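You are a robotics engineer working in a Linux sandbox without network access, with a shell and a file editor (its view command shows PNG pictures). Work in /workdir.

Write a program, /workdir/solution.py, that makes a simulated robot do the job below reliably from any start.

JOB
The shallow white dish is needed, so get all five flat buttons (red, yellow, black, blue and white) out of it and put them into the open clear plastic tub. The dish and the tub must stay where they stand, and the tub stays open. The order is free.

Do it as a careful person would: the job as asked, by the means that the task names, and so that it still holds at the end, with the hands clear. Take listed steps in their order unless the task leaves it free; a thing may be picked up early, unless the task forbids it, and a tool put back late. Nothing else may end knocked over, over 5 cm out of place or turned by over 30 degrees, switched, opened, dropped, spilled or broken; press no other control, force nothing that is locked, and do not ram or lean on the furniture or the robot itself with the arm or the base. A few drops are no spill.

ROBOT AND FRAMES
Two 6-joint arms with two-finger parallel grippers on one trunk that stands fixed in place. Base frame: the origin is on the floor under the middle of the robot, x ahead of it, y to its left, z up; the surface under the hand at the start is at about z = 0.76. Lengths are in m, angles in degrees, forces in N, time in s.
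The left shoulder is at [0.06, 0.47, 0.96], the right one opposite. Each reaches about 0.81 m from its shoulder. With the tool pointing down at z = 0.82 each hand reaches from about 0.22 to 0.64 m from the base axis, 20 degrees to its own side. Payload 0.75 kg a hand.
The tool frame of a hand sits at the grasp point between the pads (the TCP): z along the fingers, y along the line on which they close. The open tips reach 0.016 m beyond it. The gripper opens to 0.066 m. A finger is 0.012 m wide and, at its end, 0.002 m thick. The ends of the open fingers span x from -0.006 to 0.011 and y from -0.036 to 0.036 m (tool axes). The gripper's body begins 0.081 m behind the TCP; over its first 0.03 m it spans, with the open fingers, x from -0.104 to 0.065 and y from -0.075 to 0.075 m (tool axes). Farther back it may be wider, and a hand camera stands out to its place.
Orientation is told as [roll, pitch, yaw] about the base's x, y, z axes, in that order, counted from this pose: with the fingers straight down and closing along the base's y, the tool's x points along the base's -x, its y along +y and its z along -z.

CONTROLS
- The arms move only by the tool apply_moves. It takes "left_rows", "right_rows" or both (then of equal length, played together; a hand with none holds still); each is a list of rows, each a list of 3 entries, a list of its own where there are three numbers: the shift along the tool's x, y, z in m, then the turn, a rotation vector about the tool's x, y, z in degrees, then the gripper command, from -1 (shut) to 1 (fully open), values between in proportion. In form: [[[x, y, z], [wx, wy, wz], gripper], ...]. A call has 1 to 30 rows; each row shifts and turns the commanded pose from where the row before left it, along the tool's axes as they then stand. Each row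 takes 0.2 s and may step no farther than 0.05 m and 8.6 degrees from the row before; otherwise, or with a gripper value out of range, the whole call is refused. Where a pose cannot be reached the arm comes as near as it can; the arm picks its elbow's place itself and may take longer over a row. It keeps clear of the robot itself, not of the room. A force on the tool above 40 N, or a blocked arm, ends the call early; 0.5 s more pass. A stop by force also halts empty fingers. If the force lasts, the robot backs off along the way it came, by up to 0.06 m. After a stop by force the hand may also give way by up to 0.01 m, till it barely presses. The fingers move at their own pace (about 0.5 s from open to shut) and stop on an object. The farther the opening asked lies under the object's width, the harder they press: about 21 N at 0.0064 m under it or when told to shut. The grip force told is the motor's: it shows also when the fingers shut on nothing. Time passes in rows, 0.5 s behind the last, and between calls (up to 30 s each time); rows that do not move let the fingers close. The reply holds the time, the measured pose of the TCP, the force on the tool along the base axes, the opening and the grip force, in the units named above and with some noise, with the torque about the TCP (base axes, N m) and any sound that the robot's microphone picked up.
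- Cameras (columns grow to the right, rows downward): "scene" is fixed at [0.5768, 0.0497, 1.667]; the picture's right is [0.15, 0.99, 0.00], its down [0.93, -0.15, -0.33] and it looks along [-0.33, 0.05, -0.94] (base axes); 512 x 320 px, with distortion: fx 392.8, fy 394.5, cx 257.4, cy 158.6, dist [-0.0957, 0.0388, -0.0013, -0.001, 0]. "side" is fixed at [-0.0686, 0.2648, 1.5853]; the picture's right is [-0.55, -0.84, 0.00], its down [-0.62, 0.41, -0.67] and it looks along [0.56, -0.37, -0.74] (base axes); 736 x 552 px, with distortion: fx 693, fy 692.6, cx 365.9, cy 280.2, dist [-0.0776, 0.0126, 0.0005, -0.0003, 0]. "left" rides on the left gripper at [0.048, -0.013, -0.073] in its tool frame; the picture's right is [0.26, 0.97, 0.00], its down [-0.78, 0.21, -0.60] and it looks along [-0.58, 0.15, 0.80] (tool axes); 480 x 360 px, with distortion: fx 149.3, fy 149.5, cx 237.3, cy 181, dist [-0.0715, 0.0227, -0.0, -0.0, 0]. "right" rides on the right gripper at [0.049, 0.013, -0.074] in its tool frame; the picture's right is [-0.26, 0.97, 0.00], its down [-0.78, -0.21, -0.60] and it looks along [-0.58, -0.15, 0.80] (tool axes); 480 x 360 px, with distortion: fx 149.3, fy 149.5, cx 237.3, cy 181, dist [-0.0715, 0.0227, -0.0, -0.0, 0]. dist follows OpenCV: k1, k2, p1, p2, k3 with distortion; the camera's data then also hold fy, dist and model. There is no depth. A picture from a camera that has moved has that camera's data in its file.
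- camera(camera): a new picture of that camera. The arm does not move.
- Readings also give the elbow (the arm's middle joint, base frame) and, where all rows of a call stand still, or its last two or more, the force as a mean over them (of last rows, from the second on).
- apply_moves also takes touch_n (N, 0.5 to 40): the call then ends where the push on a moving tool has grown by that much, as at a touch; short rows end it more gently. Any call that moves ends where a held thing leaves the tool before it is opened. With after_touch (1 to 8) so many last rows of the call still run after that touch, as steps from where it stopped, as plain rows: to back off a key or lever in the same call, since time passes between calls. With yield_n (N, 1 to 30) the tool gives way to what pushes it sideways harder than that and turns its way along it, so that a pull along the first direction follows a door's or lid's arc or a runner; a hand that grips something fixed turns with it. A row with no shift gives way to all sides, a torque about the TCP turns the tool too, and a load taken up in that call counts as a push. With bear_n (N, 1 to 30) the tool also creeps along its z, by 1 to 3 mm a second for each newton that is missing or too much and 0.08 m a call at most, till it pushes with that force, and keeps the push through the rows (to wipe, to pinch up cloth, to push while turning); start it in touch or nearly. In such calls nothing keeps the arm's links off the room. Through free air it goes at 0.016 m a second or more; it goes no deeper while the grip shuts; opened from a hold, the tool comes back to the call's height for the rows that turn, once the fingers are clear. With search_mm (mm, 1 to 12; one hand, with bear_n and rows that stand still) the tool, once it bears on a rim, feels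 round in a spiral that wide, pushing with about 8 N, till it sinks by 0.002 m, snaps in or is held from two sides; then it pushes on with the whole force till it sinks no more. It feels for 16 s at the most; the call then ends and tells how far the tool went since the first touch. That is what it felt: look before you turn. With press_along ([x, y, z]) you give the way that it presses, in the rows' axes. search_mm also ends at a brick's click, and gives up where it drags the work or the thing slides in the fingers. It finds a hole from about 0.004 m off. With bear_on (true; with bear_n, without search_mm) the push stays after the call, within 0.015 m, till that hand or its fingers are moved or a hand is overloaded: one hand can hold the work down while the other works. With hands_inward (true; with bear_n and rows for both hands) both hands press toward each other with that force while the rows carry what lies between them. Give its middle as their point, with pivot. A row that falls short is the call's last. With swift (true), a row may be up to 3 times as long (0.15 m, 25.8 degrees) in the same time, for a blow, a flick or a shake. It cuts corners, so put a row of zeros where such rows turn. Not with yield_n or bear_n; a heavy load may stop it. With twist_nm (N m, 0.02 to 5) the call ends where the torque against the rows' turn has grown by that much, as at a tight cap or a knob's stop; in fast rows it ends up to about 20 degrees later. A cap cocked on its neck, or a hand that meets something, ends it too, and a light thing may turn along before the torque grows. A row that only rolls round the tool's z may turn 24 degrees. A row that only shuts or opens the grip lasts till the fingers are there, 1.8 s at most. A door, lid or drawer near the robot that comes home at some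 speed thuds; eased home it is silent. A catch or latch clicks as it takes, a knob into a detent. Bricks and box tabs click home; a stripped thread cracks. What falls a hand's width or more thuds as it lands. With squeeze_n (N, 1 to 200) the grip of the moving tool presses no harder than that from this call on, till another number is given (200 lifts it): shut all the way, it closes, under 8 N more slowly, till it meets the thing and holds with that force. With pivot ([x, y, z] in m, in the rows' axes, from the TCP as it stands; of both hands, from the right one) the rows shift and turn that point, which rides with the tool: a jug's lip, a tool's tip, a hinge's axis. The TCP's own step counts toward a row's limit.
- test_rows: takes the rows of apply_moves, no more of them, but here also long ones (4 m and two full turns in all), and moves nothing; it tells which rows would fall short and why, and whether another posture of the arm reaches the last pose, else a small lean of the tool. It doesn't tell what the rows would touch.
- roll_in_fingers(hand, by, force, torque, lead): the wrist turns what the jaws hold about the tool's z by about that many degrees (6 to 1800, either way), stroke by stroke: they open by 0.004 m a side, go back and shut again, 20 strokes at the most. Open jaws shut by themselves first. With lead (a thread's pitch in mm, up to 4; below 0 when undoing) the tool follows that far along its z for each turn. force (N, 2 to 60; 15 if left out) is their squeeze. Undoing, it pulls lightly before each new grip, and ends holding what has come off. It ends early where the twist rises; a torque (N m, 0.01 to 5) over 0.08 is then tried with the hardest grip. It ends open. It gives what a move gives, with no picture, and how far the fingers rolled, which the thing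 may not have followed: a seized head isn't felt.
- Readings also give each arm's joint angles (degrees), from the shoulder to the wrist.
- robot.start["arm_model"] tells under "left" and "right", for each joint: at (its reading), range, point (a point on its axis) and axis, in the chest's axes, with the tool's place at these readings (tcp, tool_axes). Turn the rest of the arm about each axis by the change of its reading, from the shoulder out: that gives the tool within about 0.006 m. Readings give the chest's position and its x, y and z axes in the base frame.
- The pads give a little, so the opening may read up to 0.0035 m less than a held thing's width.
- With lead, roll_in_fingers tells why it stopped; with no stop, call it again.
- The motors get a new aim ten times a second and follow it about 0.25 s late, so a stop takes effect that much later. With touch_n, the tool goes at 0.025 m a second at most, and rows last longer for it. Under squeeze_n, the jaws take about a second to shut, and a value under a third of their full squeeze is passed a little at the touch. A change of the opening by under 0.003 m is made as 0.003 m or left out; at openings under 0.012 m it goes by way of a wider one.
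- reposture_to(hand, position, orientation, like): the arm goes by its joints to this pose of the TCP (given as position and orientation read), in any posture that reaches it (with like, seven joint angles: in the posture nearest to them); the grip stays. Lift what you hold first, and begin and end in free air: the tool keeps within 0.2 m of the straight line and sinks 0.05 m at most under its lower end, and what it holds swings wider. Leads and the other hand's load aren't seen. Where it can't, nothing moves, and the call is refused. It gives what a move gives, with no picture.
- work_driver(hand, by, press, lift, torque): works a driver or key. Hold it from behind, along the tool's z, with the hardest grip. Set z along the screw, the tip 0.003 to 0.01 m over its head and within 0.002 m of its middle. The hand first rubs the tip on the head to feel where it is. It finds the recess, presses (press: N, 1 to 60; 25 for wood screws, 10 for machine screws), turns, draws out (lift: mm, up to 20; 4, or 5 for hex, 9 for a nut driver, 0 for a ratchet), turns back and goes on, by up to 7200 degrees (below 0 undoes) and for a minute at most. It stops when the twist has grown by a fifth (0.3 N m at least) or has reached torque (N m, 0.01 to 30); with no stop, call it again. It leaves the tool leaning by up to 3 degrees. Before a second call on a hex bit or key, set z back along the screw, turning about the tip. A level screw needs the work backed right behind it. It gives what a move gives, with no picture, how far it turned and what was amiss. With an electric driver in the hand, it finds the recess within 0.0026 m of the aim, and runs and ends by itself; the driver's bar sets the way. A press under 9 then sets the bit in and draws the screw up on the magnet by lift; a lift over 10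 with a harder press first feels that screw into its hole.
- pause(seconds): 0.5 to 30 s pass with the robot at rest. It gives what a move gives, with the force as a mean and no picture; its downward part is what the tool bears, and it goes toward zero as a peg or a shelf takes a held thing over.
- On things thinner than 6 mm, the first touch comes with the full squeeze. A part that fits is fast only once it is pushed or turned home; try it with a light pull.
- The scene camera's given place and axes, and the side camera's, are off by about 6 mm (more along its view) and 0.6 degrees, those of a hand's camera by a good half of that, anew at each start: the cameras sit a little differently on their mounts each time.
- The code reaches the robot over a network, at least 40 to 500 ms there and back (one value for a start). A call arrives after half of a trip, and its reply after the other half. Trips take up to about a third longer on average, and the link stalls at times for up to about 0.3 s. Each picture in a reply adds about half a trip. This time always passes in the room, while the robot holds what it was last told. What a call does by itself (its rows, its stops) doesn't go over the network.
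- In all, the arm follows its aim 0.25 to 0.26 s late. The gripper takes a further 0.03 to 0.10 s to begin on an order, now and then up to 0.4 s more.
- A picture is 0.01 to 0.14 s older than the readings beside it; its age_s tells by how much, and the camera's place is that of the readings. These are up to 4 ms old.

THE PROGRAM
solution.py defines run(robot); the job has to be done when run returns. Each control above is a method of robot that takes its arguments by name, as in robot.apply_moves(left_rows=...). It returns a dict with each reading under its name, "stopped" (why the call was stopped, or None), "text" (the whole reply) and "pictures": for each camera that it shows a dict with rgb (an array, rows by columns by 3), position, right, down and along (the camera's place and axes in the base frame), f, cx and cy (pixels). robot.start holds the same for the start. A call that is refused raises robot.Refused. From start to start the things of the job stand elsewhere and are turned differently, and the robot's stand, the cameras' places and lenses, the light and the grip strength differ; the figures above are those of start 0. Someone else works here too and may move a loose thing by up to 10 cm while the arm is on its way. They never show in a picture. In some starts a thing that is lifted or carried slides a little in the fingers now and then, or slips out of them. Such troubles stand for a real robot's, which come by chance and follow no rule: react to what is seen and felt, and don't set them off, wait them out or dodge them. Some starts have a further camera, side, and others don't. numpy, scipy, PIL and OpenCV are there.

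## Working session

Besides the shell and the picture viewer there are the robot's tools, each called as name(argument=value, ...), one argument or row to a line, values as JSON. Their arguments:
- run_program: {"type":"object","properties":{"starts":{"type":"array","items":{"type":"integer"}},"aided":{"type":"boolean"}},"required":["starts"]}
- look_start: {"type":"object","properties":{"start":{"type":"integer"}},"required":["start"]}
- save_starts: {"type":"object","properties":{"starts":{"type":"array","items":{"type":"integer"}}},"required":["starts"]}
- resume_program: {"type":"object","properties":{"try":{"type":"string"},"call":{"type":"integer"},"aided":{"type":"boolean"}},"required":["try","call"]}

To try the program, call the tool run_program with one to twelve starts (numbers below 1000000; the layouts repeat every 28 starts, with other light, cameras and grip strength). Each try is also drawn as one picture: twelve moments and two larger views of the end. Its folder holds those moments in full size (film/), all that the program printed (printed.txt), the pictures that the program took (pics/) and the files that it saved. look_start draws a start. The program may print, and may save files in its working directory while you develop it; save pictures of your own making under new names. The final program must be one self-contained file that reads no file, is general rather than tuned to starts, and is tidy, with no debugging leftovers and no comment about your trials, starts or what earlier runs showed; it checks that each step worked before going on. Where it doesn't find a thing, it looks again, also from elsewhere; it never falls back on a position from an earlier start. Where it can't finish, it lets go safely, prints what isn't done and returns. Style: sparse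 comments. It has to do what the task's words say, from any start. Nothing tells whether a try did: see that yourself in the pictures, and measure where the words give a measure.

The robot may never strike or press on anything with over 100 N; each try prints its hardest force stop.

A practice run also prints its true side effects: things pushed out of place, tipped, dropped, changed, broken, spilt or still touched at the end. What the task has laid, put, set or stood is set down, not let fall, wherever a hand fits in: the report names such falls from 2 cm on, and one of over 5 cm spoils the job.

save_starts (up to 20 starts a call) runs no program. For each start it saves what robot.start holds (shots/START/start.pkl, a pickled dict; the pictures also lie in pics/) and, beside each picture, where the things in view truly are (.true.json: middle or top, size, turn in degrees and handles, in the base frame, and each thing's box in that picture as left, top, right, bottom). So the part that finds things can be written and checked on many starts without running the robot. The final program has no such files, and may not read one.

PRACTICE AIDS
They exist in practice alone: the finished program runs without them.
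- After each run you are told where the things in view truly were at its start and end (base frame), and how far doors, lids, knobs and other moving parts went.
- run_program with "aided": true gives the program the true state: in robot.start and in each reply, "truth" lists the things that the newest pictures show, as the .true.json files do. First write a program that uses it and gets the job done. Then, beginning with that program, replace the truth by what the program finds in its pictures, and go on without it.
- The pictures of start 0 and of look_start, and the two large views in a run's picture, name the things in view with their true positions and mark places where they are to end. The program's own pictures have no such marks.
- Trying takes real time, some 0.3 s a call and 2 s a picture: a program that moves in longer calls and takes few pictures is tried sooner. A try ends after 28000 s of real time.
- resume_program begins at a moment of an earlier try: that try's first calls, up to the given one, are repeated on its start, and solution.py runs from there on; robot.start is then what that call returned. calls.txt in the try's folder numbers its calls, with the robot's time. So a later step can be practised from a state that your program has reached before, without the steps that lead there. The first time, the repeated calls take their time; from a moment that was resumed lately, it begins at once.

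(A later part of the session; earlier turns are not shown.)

```bash
cd /workdir; cat src/a_*.py src/b_*.py
```

```text
"""Move the five buttons from the shallow dish into the clear tub, one at a time."""

from dataclasses import dataclass
from itertools import chain

import cv2
import numpy as np
from scipy import ndimage
from scipy.optimize import least_squares

COLOURS = ("red", "yellow", "black", "blue", "white")
TABLE = 0.76
BUTTON_RADIUS, BUTTON_HEIGHT = 0.0102, 0.004
DISH_RADIUS, DISH_FLAT, DISH_FLOOR, DISH_RIM = 0.058, 0.044, TABLE + 0.004, TABLE + 0.022
TUB_FLOOR, TUB_RIM = TABLE + 0.005, TABLE + 0.116
PLATFORM_FRONT, PLATFORM_TOP = 0.19, 0.83

TIP, PAD, WRIST = 0.016, 0.0025, 0.2
FULL_GAP, EASY_GAP, SNUG_GAP = 0.066, 0.03, 0.0245
REACH, ROLL_LIMIT = 0.587, np.radians(160)
# Heights of the TCP that clear the tub and the dish, and heights of the two close looks over a grasp.
TRAVEL, SKIM, HOVER, LOW = TUB_RIM + TIP + 0.035, DISH_RIM + TIP + 0.027, 0.045, 0.013
GOOD_FALL, WORST_FALL = 0.04, 0.045
LIKELY, SURE = 0.75, 0.85
WORKSPACE = np.array([0.4, 0.0]), (0.25, 0.42)
SWEEP = [np.array([x, y]) for y in (-0.3, -0.15, 0, 0.15, 0.3) for x in (0.32, 0.46)]
# A joint trails its aim by its friction; the shoulder also sags with the arm's stretch.
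FRICTION, SAG = np.radians([0.16, 1.15, 0.4, 0.12, 0.2, 0.2]), np.array([0, 0.052, 0, 0, 0, 0])
# Joint offsets, shift of the arm, shift and turn of the camera on its mount.
ERROR_SPREAD = np.r_[np.radians([0.5, 0.5, 0.5, 2.5, 2.5, 2.5]), 1e-4, 1e-4, 0.004, [0.0035] * 3, np.radians([0.4] * 3)]
TOOL_DOWN = np.diag([-1.0, 1.0, -1.0])


def norm(v):
    return np.linalg.norm(v, axis=-1)


def wrap(angle):
    return (angle + np.pi) % (2 * np.pi) - np.pi


def rotation(vector):
    return cv2.Rodrigues(np.array(vector, float))[0]


def turn_of(matrix):
    return cv2.Rodrigues(np.ascontiguousarray(matrix))[0].ravel()


def frame(axes, position):
    pose = np.eye(4)
    pose[:3, :3], pose[:3, 3] = axes, position
    return pose


def carry(pose, points):
    return np.asarray(points) @ pose[:3, :3].T + pose[:3, 3]


def heading(angle):
    return np.stack([np.cos(angle), np.sin(angle)], -1)


def turned(xy, angle):
    return xy @ np.array([heading(angle), heading(angle + np.pi / 2)])


def at_height(xy, z):
    xy = np.asarray(xy, float)
    return np.concatenate([xy, np.full(xy.shape[:-1] + (1,), z)], -1)


def on_level(origin, ray, z):
    return origin[..., :2] + ray[..., :2] * ((z - origin[..., 2]) / ray[..., 2])[..., None]


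def tool_pose(position, yaw, lean=(0.0, 0.0)):
    """Fingers down, turned by yaw, then leaned by a horizontal rotation vector."""
    return frame(rotation([*lean, 0]) @ rotation([0, 0, yaw]) @ TOOL_DOWN, position)


def yaw_and_lean(pose):
    axis = np.cross([0, 0, -1], pose[:3, 2])
    lean = axis / max(norm(axis), 1e-9) * np.arccos(np.clip(-pose[2, 2], -1, 1))
    level = rotation(-lean) @ pose[:3, :3] @ TOOL_DOWN
    return np.arctan2(level[1, 0], level[0, 0]), lean[:2]


def shifted(pose, shift):
    return frame(pose[:3, :3], pose[:3, 3] + shift)


def at_level(pose, z):
    return frame(pose[:3, :3], at_height(pose[:2, 3], z))


def camera_pose(picture):
    u, _, v = np.linalg.svd(np.array([picture[k] for k in ("right", "down", "along")]).T)
    return frame(u @ v, picture["position"])


@dataclass(frozen=True)
class Shape:
    """A level outline: a rectangle with rounded corners, or a circle."""

    half: tuple
    corner: float

    def distance(self, points):
        beyond = np.abs(points) - (np.array(self.half) - self.corner)
        return norm(np.maximum(beyond, 0)) + np.minimum(beyond.max(-1), 0) - self.corner

    def outline(self, count):
        points = heading(np.arange(count) * 2 * np.pi / count) * np.mean(self.half)
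        limit = np.array(self.half) - self.corner
        core = np.clip(points, -limit, limit)
        normals = (points - core) / norm(points - core)[:, None]
        return core + self.corner * normals, normals


BUTTON = Shape((BUTTON_RADIUS, BUTTON_RADIUS), BUTTON_RADIUS)
DISH = Shape((DISH_RADIUS, DISH_RADIUS), DISH_RADIUS)
TUB = Shape((0.0555, 0.0595), 0.022)


@dataclass
class Thing:
    shape: Shape
    xy: np.ndarray
    z: float
    yaw: float = 0.0
    score: float = 0.0
    scale: float = 1.0
    colour: str = ""
    sighting: tuple = ()

    @property
    def point(self):
        return at_height(self.xy, self.z)

    def distance(self, points):
        """How far the points lie outside the outline, seen from above."""
        return self.shape.distance(turned(np.asarray(points)[..., :2] - self.xy, -self.yaw))


class Shot:
    """A picture, the place it was taken from and the part of it that the fingers leave free."""

    def __init__(self, picture, pose, hidden=()):
        self.pose = pose
        self.lens = np.array([picture["f"], picture.get("fy", picture["f"])])
        self.middle = np.array([picture["cx"], picture["cy"]])
        self.dist = picture.get("dist", [0] * 5)
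        self.tones = cv2.GaussianBlur(np.float32(picture["rgb"]), (0, 0), 0.5) + 10
        hues = np.log(self.tones[::4, ::4].reshape(-1, 3))
        hues -= hues.mean(1, keepdims=True)
        self.cast = np.median(hues[norm(hues) <= np.percentile(norm(hues), 50)], 0)
        self.free = np.zeros(self.tones.shape[:2], np.float32)
        self.free[3:-3, 3:-3] = 1
        for corners in hidden:
            cv2.fillConvexPoly(self.free, cv2.convexHull(self.pixels(corners).round().astype(np.int32)), 0)

    def pixels(self, points, pose=None):
        local = carry(np.linalg.inv(self.pose if pose is None else pose), points)
        x, y = np.moveaxis(local[..., :2] / np.maximum(local[..., 2:], 0.2 * norm(local)[..., None]), -1, 0)
        k1, k2, p1, p2, k3 = self.dist
        r = x * x + y * y
        bulge = 1 + r * (k1 + r * (k2 + r * k3))
        bent = np.stack([x * bulge + 2 * p1 * x * y + p2 * (r + 2 * x * x),
                         y * bulge + 2 * p2 * x * y + p1 * (r + 2 * y * y)], -1)
        return bent * self.lens + self.middle

    def grain(self, point):
        """The size of a pixel on a level surface at that point."""
        (a, b), (c, d) = self.pixels(point + 0.001 * np.eye(3)[:2]) - self.pixels(point)
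        return 0.001 / max(np.sqrt(abs(a * d - b * c)), 1e-3)

    def sample(self, xy, z):
        pixels = np.float32(self.pixels(at_height(xy, z)))
        tones = cv2.remap(self.tones, pixels, None, cv2.INTER_CUBIC, borderMode=cv2.BORDER_REPLICATE)
        return np.log(np.maximum(tones, 5)), cv2.remap(self.free, pixels, None, cv2.INTER_NEAREST)

    def tone(self, thing, scales):
        """The median tone on scaled copies of the thing's outline."""
        points = turned(thing.shape.outline(40)[0], thing.yaw)
        tones, free = self.sample(thing.xy + np.array(scales)[:, None, None] * points, thing.z)
        return np.median(tones[free >= free.max()], 0) - self.cast

    def shows(self, thing):
        return self.sample(thing.xy + thing.shape.outline(24)[0][None], thing.z)[1].mean()


def grid(centre, half, cell):
    steps = [np.arange(-n, n + 1) * cell for n in np.int32(np.broadcast_to(half, 2) / cell)]
    return np.stack(np.meshgrid(*steps, indexing="ij"), -1) + centre


def peaks(score, apart, least):
    found = np.argwhere((score == ndimage.maximum_filter(score, int(apart) | 1)) & (score > least))
    return sorted(found, key=lambda index: -score[tuple(index)])


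def match(shot, shape, z, centre, half, cell, yaws=(0,), scales=(0.96, 1, 1.04), least=0.3):
    """Places at height z where edges run along the shape's outline, best first."""
    extent = 1.3 * max(shape.half) + 3 * cell
    places = grid(centre, np.add(half, extent), cell)
    tones, free = shot.sample(places, z)
    along, across = np.gradient(cv2.GaussianBlur(tones, (0, 0), 0.7), axis=(0, 1))
    weight = free / ((along ** 2 + across ** 2).sum(-1) + 3 * (0.005 * min(1, cell / 0.001)) ** 2)
    cosine, sine = (along ** 2 - across ** 2).sum(-1) * weight, (2 * along * across).sum(-1) * weight
    trials, scores = [(yaw, scale) for yaw in yaws for scale in scales], []
    for yaw, scale in trials:
        distance = shape.distance(turned(grid(0, extent, cell), -yaw) / scale)
        angle = 2 * np.arctan2(*np.gradient(distance)[::-1])
        band = np.exp(-0.5 * (distance / (0.8 * cell)) ** 2)
        band /= band.sum()
        agreement = cv2.filter2D(cosine, -1, band * np.cos(angle)) + cv2.filter2D(sine, -1, band * np.sin(angle))
        scores.append(agreement / np.maximum(cv2.filter2D(free, -1, band), 0.7))
    best, which = np.max(scores, 0), np.argmax(scores, 0)
    return [Thing(shape, places[i, j], z, trials[which[i, j]][0], float(best[i, j]), trials[which[i, j]][1])
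            for i, j in peaks(best, 1.2 * shape.half[0] / cell, least) if (np.abs(places[i, j] - centre) <= half).all()]


def sharpen(shot, thing):
    """Fit the thing's outline to the nearest edges; returns the share of it that they confirm."""
    grain = shot.grain(thing.point)
    points, normals = thing.shape.outline(96 if thing.shape != BUTTON else 32)
    size = np.mean(thing.shape.half)
    for width in (3.0, 2.0, 1.5):
        arms, out = turned(points, thing.yaw), turned(normals, thing.yaw)
        span = max(width * grain, 0.02 * width * size)
        offsets = np.linspace(-span, span, 25)
        tones, free = shot.sample((thing.xy + thing.scale * arms)[:, None] + offsets[:, None] * out[:, None], thing.z)
        strength = norm(np.gradient(ndimage.gaussian_filter1d(np.exp(tones), 1, axis=1), axis=1))
        edges = offsets[(strength * np.exp(-0.7 * (offsets / span) ** 2)).argmax(1)]
        effect = np.c_[out, arms[:, 0] * out[:, 1] - arms[:, 1] * out[:, 0], (arms * out).sum(1)]
        miss, seen, tolerance = edges, free.min(1), max(0.5 * grain, 0.012 * size)
        for _ in range(5):
            weighed = effect.T * seen / (1 + (miss / tolerance) ** 2)
            change = np.linalg.solve(weighed @ effect + np.diag([0.1, 0.1, size ** 2, size ** 2]), weighed @ edges)
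            miss = edges - effect @ change
        thing.xy, thing.yaw, thing.scale = thing.xy + change[:2], thing.yaw + change[2], thing.scale + change[3]
    return float(np.mean(seen * (np.abs(miss) < 1.5 * tolerance)))


def pale_rims(shot, z, centre, half, others):
    """Places ringed by a bright ridge, as a white button's rim shows on a white ground."""
    cell = 0.0007
    places = grid(centre, np.add(half, 0.016), cell)
    tones, free = shot.sample(places, z)
    grey, free = tones.mean(-1), cv2.erode(free, np.ones((5, 5)))
    for other in others:
        free[other.distance(places) < 0.002] = 0
    around = cv2.GaussianBlur(grey * free, (0, 0), 2.5) / (cv2.GaussianBlur(free, (0, 0), 2.5) + 1e-6)
    detail = free * np.tanh((grey - around) / 0.06)
    radius = norm(grid(0, 0.013, cell))
    inner, rim, outer = (np.exp(-((radius - ring) / 0.0014) ** 2) for ring in (0.0064, 0.0088, 0.0111))
    ridge = rim - 0.6 * outer - 0.35 * inner
    energy = cv2.filter2D(detail ** 2 + 0.15 ** 2, -1, np.float32((radius > 0.005) & (radius < 0.0125)))
    score = cv2.filter2D(detail, -1, ridge) / np.sqrt(energy * (ridge ** 2).sum())
    found = []
    for i, j in peaks(score, 0.012 / cell, 0.44):
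        if norm(places[i, j] - centre) <= half:
            near = np.s_[i - 3:i + 4, j - 3:j + 4]
            weight = np.maximum(score[near] - 0.6 * score[i, j], 0).ravel()
            middle = np.average(places[near].reshape(-1, 2), 0, weight)
            found.append(Thing(BUTTON, middle, z, score=float(score[i, j]), colour="white"))
    return found


def find_dish(shot, centre, half):
    for dish in match(shot, DISH, DISH_RIM, centre, half, 0.002, least=0.7)[:3]:
        confirmed, inside = sharpen(shot, dish), shot.tone(dish, (0.7, 0.8, 0.9))
        if confirmed > 0.55 and np.ptp(inside) < 0.3 and inside.mean() > shot.tone(dish, (1.1, 1.2)).mean() + 0.1:
            return dish
    return None


def tub_rims(shot, centre, half, yaws, scales, least):
    rims = match(shot, TUB, TUB_RIM, centre, half, 0.002, yaws, scales, least)[:5]
    for rim in rims:
        rim.score *= sharpen(shot, rim) / max(float(shot.shows(rim)), 0.7)
    return sorted((rim for rim in rims if rim.score > least and abs(rim.scale - 1) < 0.08), key=lambda rim: -rim.score)


def find_tub(shot, centre, half, dish):
    for tub in tub_rims(shot, centre, half, np.radians(np.arange(0, 180, 5)), (1,), 0.52):
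        red, green, blue = shot.tone(tub, (0.5, 0.7, 0.85)) - shot.tone(tub, (1.15, 1.3))
        if -0.02 < blue - red < 0.9 and -0.4 < green < 0.85 and tub.distance(dish.xy) > 0.04:
            return tub
    return None


def confirm_tub(shot, tub):
    """The tub as this picture shows it, if it stands about where it is thought to."""
    yaws = tub.yaw + np.radians([-3, 0, 3, 87, 90, 93])
    return next(iter(tub_rims(shot, tub.xy, 0.03, yaws, (0.97, 1, 1.03), 0.46)), None)


def ground(xy, dish):
    return DISH_FLOOR if dish.distance(xy) < -0.005 else TABLE


def colour_of(shot, button, on_white):
    red, green, blue = inside = shot.tone(button, (0.5, 0.7, 0.85))
    tints = {"red": (red - green) / 0.9 - max(green - blue, 0) / 2, "yellow": (green - blue) / 0.9, "blue": blue - red}
    if max(tints.values()) > 0.3:
        return max(tints, key=tints.get)
    lighter = inside.mean() - shot.tone(button, (1.25, 1.4)).mean()
    return "white" if lighter > (-0.25 if on_white else 0.15) else "black"


def find_buttons(shot, centre, half, dish):
    """Buttons near the centre, each at the height of what it lies on, the surest last."""
    z, eye, found = DISH_FLOOR + BUTTON_HEIGHT / 2, shot.pose[:3, 3], []
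    cell = float(np.clip(0.7 * shot.grain(at_height(centre, z)), 0.001, 0.0014))
    for button in match(shot, BUTTON, z, centre, half, cell, scales=(0.92, 1, 1.08), least=0.66)[:12]:
        in_dish = ground(button.xy, dish) > TABLE
        if sharpen(shot, button) > 0.7 and 0.82 < button.scale < 1.18:
            button.colour = colour_of(shot, button, in_dish)
            beside = dish.distance(on_level(eye, button.point - eye, DISH_RIM)) > 0.008
            if button.colour != "white" or (beside and not in_dish and button.score > LIKELY):
                found.append(button)
    if norm(dish.xy - centre) < np.max(half) + DISH_RADIUS:
        found += pale_rims(shot, DISH_FLOOR + BUTTON_HEIGHT, dish.xy, DISH_FLAT, found)
    for button in found:
        z = ground(button.xy, dish) + button.z - DISH_FLOOR
        button.xy, button.z = on_level(eye, button.point - eye, z), z
    return sorted(found, key=lambda button: button.score)


def bare_table(shot, places, dish):
    """For each place of a grid, how far the plain surface that the dish stands on runs on round it."""
    cell = norm(places[1, 0] - places[0, 0])
    tones, free = shot.sample(places, TABLE)
    slope = norm(np.concatenate(np.gradient(cv2.GaussianBlur(tones, (0, 0), 1.2), axis=(0, 1)), -1))
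    round_dish = np.abs(dish.distance(places) - 0.04) < 0.025
    limit = max(3.5 * np.percentile(slope[round_dish], 35), 0.02)
    marks, _ = ndimage.label(slope > limit, np.ones((3, 3)))
    edges = (marks > 0) & (np.bincount(marks.ravel())[marks] * cell ** 2 > 0.009 ** 2)
    room = ndimage.distance_transform_edt(~edges & (free > 0)) * cell
    labels, _ = ndimage.label(room > 0.012)
    return room * (labels == np.bincount(labels[round_dish & (labels > 0)], minlength=1).argmax()) * (labels > 0)
```

```bash
cd /workdir; cat src/c_*.py src/d_*.py
```

```text
def fingers(gap):
    """The corners of each finger, in the tool frame."""
    levels = ((TIP, 0.006, 0.002), (-0.05, 0.025, 0.028))
    return np.array([[[PAD + x * width, side * (gap / 2 + y), z] for z, width, thickness in levels
                      for x in (-1, 1) for y in (0, thickness)] for side in (-1, 1)])


def tips(gap):
    return np.array([[PAD + x, side * (gap / 2 + y), TIP]
                     for x in np.linspace(-0.006, 0.006, 5) for y in (0, 0.002) for side in (-1, 1)])


def shanks(gap):
    ends, roots = fingers(gap)[:, :4].reshape(-1, 3), fingers(gap)[:, 4:].reshape(-1, 3)
    return np.concatenate([ends + share * (roots - ends) for share in (0.15, 0.3, 0.5, 0.75, 1)])


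def housing():
    """Points a little ahead of the gripper's body and camera."""
    faces = ((-0.028, 0.028, 0.075, -0.075), (-0.04, 0.04, 0.075, -0.095),
             (0.02, 0.065, 0.027, -0.067), (-0.104, -0.03, 0.025, -0.088))
    return np.array([[x, y, z] for back, front, width, z in faces for x in np.linspace(back, front, 5)
                     for y in np.linspace(-width, width, int(width / 0.009) + 1)])


def whole_hand(gap):
    return np.vstack([tips(gap), shanks(gap), housing()])


def clear_of_tub(points, tub):
    """How far the points stay from the tub on a straight way down."""
    return np.maximum(tub.distance(points), points[..., 2] - TUB_RIM).min(-1)


def clear_of_dish(points, dish):
    outside = dish.distance(points)
    wall = (DISH_RADIUS - DISH_FLAT) * np.clip((DISH_RIM - points[..., 2]) / (DISH_RIM - DISH_FLOOR), 0.15, 1)
    return np.max([outside, -outside - wall, points[..., 2] - DISH_RIM], 0).min(-1)


def angle_between(pose, other):
    return norm(turn_of(pose[:3, :3].T @ other[:3, :3]))


def lined_up(pose, other):
    return angle_between(pose, other) < np.radians(6.5) and norm(pose[:2, 3] - other[:2, 3]) < 0.012


def placed(poses, points):
    return np.einsum("nij,pj->npi", poses[:, :3, :3], points) + poses[:, None, :3, 3]


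def plan_grasp(arm, xy, dish, tub, others, failed=()):
    """The way to stand over a button at xy that leaves the fingers most room: (score, pose, opening) or None."""
    now, poses, costs = arm.pose, [], []
    begun = norm(now[:2, 3] - xy) < 0.03
    stances = [(lean, -0.007 * lean) for lean in np.radians(np.arange(-30, 31, 5))] + [(0, -0.003), (0, 0.003)]
    for yaw in np.radians(np.arange(0, 360, 7.5)):
        repeats = sum(abs(np.sin(yaw - old)) < 0.3 for old in failed)
        for lean, aside in stances:
            axes = tool_pose([0, 0, 0], yaw)[:3, :3] @ rotation([0, lean, 0])
            lowest = axes @ [PAD - 0.006 * np.sign(lean), 0, TIP]
            pose = frame(axes, np.r_[xy - (axes @ [PAD + aside, 0, TIP])[:2], ground(xy, dish) - lowest[2]])
            if arm.reaches(pose) and arm.reaches(shifted(pose, [0, 0, HOVER])):
                turn = angle_between(now, pose)
                poses.append(pose)
                costs.append(0.8 * abs(lean) + 2 * lean ** 2 + 50 * abs(aside) + 0.03 * arm.roll(pose) ** 2
                             + 0.5 * repeats + begun * (0.1 * (turn > 0.045) + 0.2 * (turn > 0.1) - 0.3))
    if not poses:
        return None
    poses, best = np.array(poses), None
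    hands = placed(poses, whole_hand(FULL_GAP / 2))
    by_tub = clear_of_tub(hands, tub)
    by_robot = np.maximum(hands[..., 0] - PLATFORM_FRONT, hands[..., 2] - PLATFORM_TOP).min(-1)
    lopsided = () if arm.touches else ((0.034, -0.002), (0.034, 0.002))
    for opening, across in ((0.027, 0), (EASY_GAP, 0), (0.034, 0), *lopsided):
        trials = poses @ frame(np.eye(3), [0, across, 0])
        ends = placed(trials, tips(opening))
        room = [np.full(len(poses), (opening / 2 + side * across - BUTTON_RADIUS) / 0.005) for side in (-1, 1)]
        room += [clear_of_dish(np.hstack([ends, placed(trials, shanks(opening))]), dish) / 0.005,
                 by_tub / 0.02, by_robot / 0.015]
        room = np.minimum(room + [other.distance(ends).min(-1) / 0.006 for other in others], 1.3)
        scores = (room.min(0) + 0.3 * room.mean(0) - costs - 100 * (by_tub < 0.006)
                  + 0.15 * (begun and opening == arm.opening))
        if best is None or scores.max() > best[0]:
            best = scores.max(), trials[scores.argmax()], opening
    return best if best[0] > -6 else None


def plan_release(arm, tub):
    """The pose that takes the fingers deepest into the tub, and how far a button falls from there."""
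    spins = np.array([frame(rotation([0, 0, yaw]), 0) for yaw in np.radians(np.arange(0, 360, 15))])
    now, plans = arm.pose, []
    for place in tub.xy + turned(grid(0, 0.017, 0.008).reshape(-1, 2), tub.yaw):
        pose = arm.within_reach(tool_pose(at_height(place, TUB_RIM - 0.06), tub.yaw))
        poses = pose @ spins
        points = placed(poses, whole_hand(FULL_GAP / 2))
        outside = tub.distance(points)
        rises = TUB_RIM - np.where((outside > -0.009) & (outside < 0.016), points[..., 2], np.inf).min(-1)
        for pose, rise, tip in zip(poses, rises, points[:, :20].mean(1)):
            fall, roll = tip[2] + rise - TUB_FLOOR, abs(arm.roll(pose))
            cost = fall + 0.2 * norm(tip[:2] - tub.xy) + 0.001 * roll ** 2 + (roll > ROLL_LIMIT)
            plans.append((cost - 0.004 * lined_up(now, pose), shifted(pose, [0, 0, rise]), fall))
    return min(plans, key=lambda plan: plan[0])[1:]


class Arm:
    """One arm, steered in true poses: it corrects for joint offsets and joint friction."""

    def __init__(self, robot, name, arms):
        self.robot, self.name, self.arms = robot, name, arms
        start = robot.start
        model = start["arm_model"][name]
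        chest = frame(np.array(start["chest axes"]).T, start["chest position"])
        self.used = [j for j, (low, high) in enumerate(model["range"]) if high > low]
        self.zero = np.radians(model["at"])[self.used]
        self.points = carry(chest, model["point"])[self.used]
        axes = np.array(model["axis"])[self.used] @ chest[:3, :3].T
        self.axes = axes / norm(axes)[:, None]
        self.tool = chest @ frame(rotation(turn_of(np.array(model["tool_axes"]).T @ TOOL_DOWN)) @ TOOL_DOWN,
                                  model["tcp"])
        self.shoulder = self.points[1]
        self.side = np.sign(self.shoulder[1])
        self.error = np.zeros(15)
        self.matches, self.touches, self.anchor = [], [], None
        self.opening, self.load = FULL_GAP, None
        self.read(start)
        self.aim, self.friction, self.reach = self.joints, FRICTION, REACH
        self.bias = -0.4 * FRICTION * (SAG > 0) - SAG * self.chain(self.joints)[1][2]
        self.mount = np.linalg.inv(self.chain(self.joints)[0]) @ camera_pose(start["pictures"][name])

    def chain(self, joints):
        motion, axes, points = np.eye(4), [], []
        for axis, point, angle in zip(self.axes, self.points, joints - self.zero):
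            axes.append(motion[:3, :3] @ axis)
            points.append(carry(motion, point))
            turn = rotation(axis * angle)
            motion = motion @ frame(turn, point - turn @ point)
        pose = motion @ self.tool
        return pose, np.hstack([np.cross(axes, pose[:3, 3] - points), axes]).T

    def solve(self, goal, joints):
        for _ in range(30):
            pose, jacobian = self.chain(joints)
            miss = np.r_[goal[:3, 3] - pose[:3, 3], turn_of(goal[:3, :3] @ pose[:3, :3].T)]
            if norm(miss) < 5e-5:
                break
            step = np.linalg.solve(jacobian.T @ jacobian + 2e-5 * np.eye(6), jacobian.T @ miss)
            joints = joints + step * min(1, 0.3 / max(norm(step), 1e-9))
            joints[2] = max(joints[2], np.radians(6))
        return joints

    def resting(self, joints):
        """The aim that holds the joints there without urging them either way."""
        return joints + self.bias + SAG * self.chain(joints)[1][2]

    def read(self, reply):
        roll, pitch, yaw = np.radians(reply[f"{self.name}_orientation"])
        axes = rotation([0, 0, yaw]) @ rotation([0, pitch, 0]) @ rotation([roll, 0, 0]) @ TOOL_DOWN
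        seed = np.radians(reply[f"{self.name}_joint angles"])[self.used]
        self.joints = self.solve(frame(axes, reply[f"{self.name}_position"]), seed)
        self.gap = reply[f"{self.name}_finger_gap"]

    def true_pose(self, joints, error):
        return shifted(self.chain(joints + error[:6])[0], error[6:9])

    def true_camera(self, joints, error):
        return self.true_pose(joints, error) @ frame(rotation(error[12:]) @ self.mount[:3, :3],
                                                     self.mount[:3, 3] + error[9:12])

    @property
    def pose(self):
        return self.true_pose(self.joints, self.error)

    @property
    def position(self):
        return self.pose[:3, 3]

    def wrist(self, pose):
        return pose[:3, 3] - WRIST * pose[:3, 2] - self.shoulder - self.error[6:9]

    def bearing(self, point):
        return np.arctan2(point[1] - self.shoulder[1], point[0] - self.shoulder[0])

    def roll(self, pose):
        wrist = self.wrist(pose)
        return wrap(yaw_and_lean(pose)[0] - np.arctan2(wrist[1], wrist[0]))

    def reaches(self, pose):
        wrist = self.wrist(pose)
        return norm(wrist) <= self.reach and norm(wrist[:2]) > 0.15 and abs(self.roll(pose)) <= ROLL_LIMIT

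    def within_reach(self, pose):
        """The pose, leaned outward about its TCP as far as the arm's length demands."""
        across = np.r_[heading(self.bearing(pose[:3, 3]) - np.pi / 2), 0]
        reach = self.reach + np.interp(pose[2, 3], [SKIM, TRAVEL], [0.002, -0.012])
        for _ in range(90):
            if norm(self.wrist(pose)) <= reach:
                break
            pose = frame(rotation(across * np.radians(0.5)) @ pose[:3, :3], pose[:3, 3])
        return pose

    def line(self, begin, end, step):
        (yaw, lean), (end_yaw, end_lean) = yaw_and_lean(begin), yaw_and_lean(end)
        swing = self.bearing(end[:3, 3]) - self.bearing(begin[:3, 3]) + self.roll(end) - self.roll(begin)
        swing += wrap(end_yaw - yaw - swing)
        shift = end[:3, 3] - begin[:3, 3]
        count = int(max(norm(shift) / step, np.hypot(swing, norm(end_lean - lean)) / np.radians(7.5))) + 1
        return [self.within_reach(tool_pose(begin[:3, 3] + s * shift, yaw + s * swing, lean + s * (end_lean - lean)))
                for s in np.arange(1, count + 1) / count]

    def move(self, *goals, step=0.04, opening=None):
        """Go along straight lines through the goals; False if the hand was stopped or held up."""
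        joints, urge, aims = self.joints, self.aim - self.resting(self.joints), []
        for begin, goal in zip((self.pose, *goals), goals):
            for pose in self.line(begin, goal, step):
                wanted = self.solve(shifted(pose, -self.error[6:9]), joints + self.error[:6]) - self.error[:6]
                share = np.clip(np.abs(wanted - joints) / np.radians(0.08), 0, 1)
                joints, urge = wanted, urge + share * (np.sign(wanted - joints) * self.friction - urge)
                aims.append(self.resting(joints) + urge)
        if opening is not None:
            self.opening = opening
        if not self.play(aims + aims[-1:]):
            return False
        if pose[2, 3] < TUB_RIM + TIP and norm(self.position - pose[:3, 3]) > 0.008:
            return False
        miss = joints - self.joints
        usual = np.clip(miss, -0.4 * FRICTION, 0.4 * FRICTION)
        self.bias = self.bias + np.clip(miss, -0.04, 0.04) - 0.75 * usual
        self.friction = np.clip(self.friction + 0.25 * usual * np.sign(urge), 0.6 * FRICTION, 1.6 * FRICTION)
        return True

    def play(self, aims):
        path = [self.aim]
        for a, b in zip(path + aims, aims):
            change = np.linalg.inv(self.chain(a)[0]) @ self.chain(b)[0]
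            count = int(max(norm(change[:3, 3]) / 0.048, norm(turn_of(change[:3, :3])) / np.radians(8.4))) + 1
            path += [a + (b - a) * (k + 1) / count for k in range(count)]
        poses = [self.chain(joints)[0] for joints in path]
        changes = [np.linalg.inv(a) @ b for a, b in zip(poses, poses[1:])]
        grip = float(2 * self.opening / FULL_GAP - 1)
        rows = [[c[:3, 3].round(6).tolist(), np.degrees(turn_of(c[:3, :3])).round(4).tolist(), grip] for c in changes]
        for first in range(0, len(rows), 30):
            reply = self.robot.apply_moves(**{f"{self.name}_rows": rows[first:first + 30]})
            self.read(reply)
            if reply["stopped"] or any("out of reach" in key for key in reply):
                self.recover(reply)
                return False
        self.aim = path[-1]
        return True

    def recover(self, reply):
        """A stop resets both arms' aims; near full stretch, friction alone may have caused it."""
        self.aim = self.resting(self.joints)
        if reply["stopped"]:
            print(f"Move cut short: {reply['stopped'].split(';')[0]}.")
            for arm in self.arms:
                arm.read(reply)
                arm.aim = arm.joints
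        if norm(self.wrist(self.pose)) > self.reach - 0.015 and self.gap > 0.01:
            self.reach = max(self.reach - 0.005, REACH - 0.025)

    def grip(self, opening):
        self.opening = opening
        return self.play([self.aim] * 3)

    def holds(self):
        return self.opening == 0 and 0.014 < self.gap < 0.025

    def travel(self, goal, opening=None, tub=None):
        """Go to the goal at a height that clears the tub, or only the dish where a given tub is out of the way."""
        if not lined_up(self.pose, goal):
            high, low = ([at_level(pose, max(height, pose[2, 3])) for pose in (self.pose, goal)]
                         for height in (TRAVEL, SKIM))
            swept = np.vstack([carry(pose, whole_hand(self.gap)) for pose in self.line(*low, 0.01)])
            way = low if tub and clear_of_tub(swept, tub) > 0.022 else high
            if not self.move(*way, opening=opening):
                return False
            if way[1][2, 3] < goal[2, 3] + 0.002:
                return True
        return self.move(goal, step=0.02, opening=opening)

    def touch_down(self, goal):
        """Sink by small steps till the fingertips rest on the ground; False if it isn't where it should be."""
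        for _ in range(3):
            if not self.move(shifted(goal, [0, 0, 0.009]), step=0.004):
                return False
            if norm(self.position[:2] - goal[:2, 3]) < 0.001:
                break
        doubt = 0.003 if self.touches else 0.007
        if not self.move(at_level(self.pose, goal[2, 3] + doubt / 2 + 0.001), step=0.004):
            return False
        pose, joints, lead = self.chain(self.joints)[0], self.joints, self.aim - self.joints
        heights = [np.inf, np.inf, self.position[2] - goal[2, 3]]
        for depth in np.arange(1, 14) * 0.0015:
            # Fingers that close while they touch the dish drag it along, so they narrow beforehand.
            if self.touches and heights[-1] < 0.003:
                self.opening = min(self.opening, SNUG_GAP)
            joints = self.solve(shifted(pose, [0, 0, -depth]), joints)
            if not self.play([joints + lead]):
                return False
            heights.append(self.position[2] - goal[2, 3])
            expected = self.touches and heights[-1] < 0.0015
            if heights[-3 if expected else -4] - heights[-1] < 0.0007:
                if not self.play([self.joints + lead]):
                    return False
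                heights.append(self.position[2] - goal[2, 3])
                if heights[-2] - heights[-1] < 0.0007:
                    return heights[-1] < doubt
        return False

    def lift(self, height):
        eased = (shifted(self.pose, [0, 0, rise]) for rise in (0.002, 0.006))
        return self.move(*eased, at_level(self.pose, height), step=0.02)

    def shot(self):
        picture = self.robot.camera(camera=self.name)["pictures"][self.name]
        self.joints = self.solve(camera_pose(picture) @ np.linalg.inv(self.mount), self.joints)
        return Shot(picture, self.true_camera(self.joints, self.error), carry(self.pose, fingers(self.gap)))

    def sight(self, shot, thing):
        thing.sighting = self, self.joints, carry(np.linalg.inv(shot.pose), thing.point), thing.z

    def locate(self, sighting, error):
        _, joints, ray, z = sighting
        camera = self.true_camera(joints, error)
        return on_level(camera[:3, 3], camera[:3, :3] @ ray, z)

    def compare(self, sighting, other):
        if norm(self.locate(sighting, self.error) - self.locate(other, self.error)) < 0.025:
            self.matches.append((sighting, other))

    def calibrate(self):
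        """Find the errors under which repeated sightings agree and touches lie on the ground."""
        pinned = self.error * np.isin(np.arange(15), (6, 7))

        def misses(weighed):
            error = pinned + weighed * ERROR_SPREAD
            apart = [(self.locate(a, error) - self.locate(b, error)) / 0.0007 for a, b in self.matches]
            above = [(carry(self.true_pose(joints, error), tips(gap))[:, 2].min() - z) / 0.001
                     for joints, gap, z in self.touches]
            seen = np.r_[np.ravel(apart), above]
            return np.r_[np.sign(seen) * np.sqrt(4 * np.log1p(seen ** 2 / 4)), weighed]

        self.error = pinned + least_squares(misses, (self.error - pinned) / ERROR_SPREAD, max_nfev=12).x * ERROR_SPREAD
        if self.anchor:
            sighting, xy = self.anchor
            self.error[6:8] += xy - self.locate(sighting, self.error)
```

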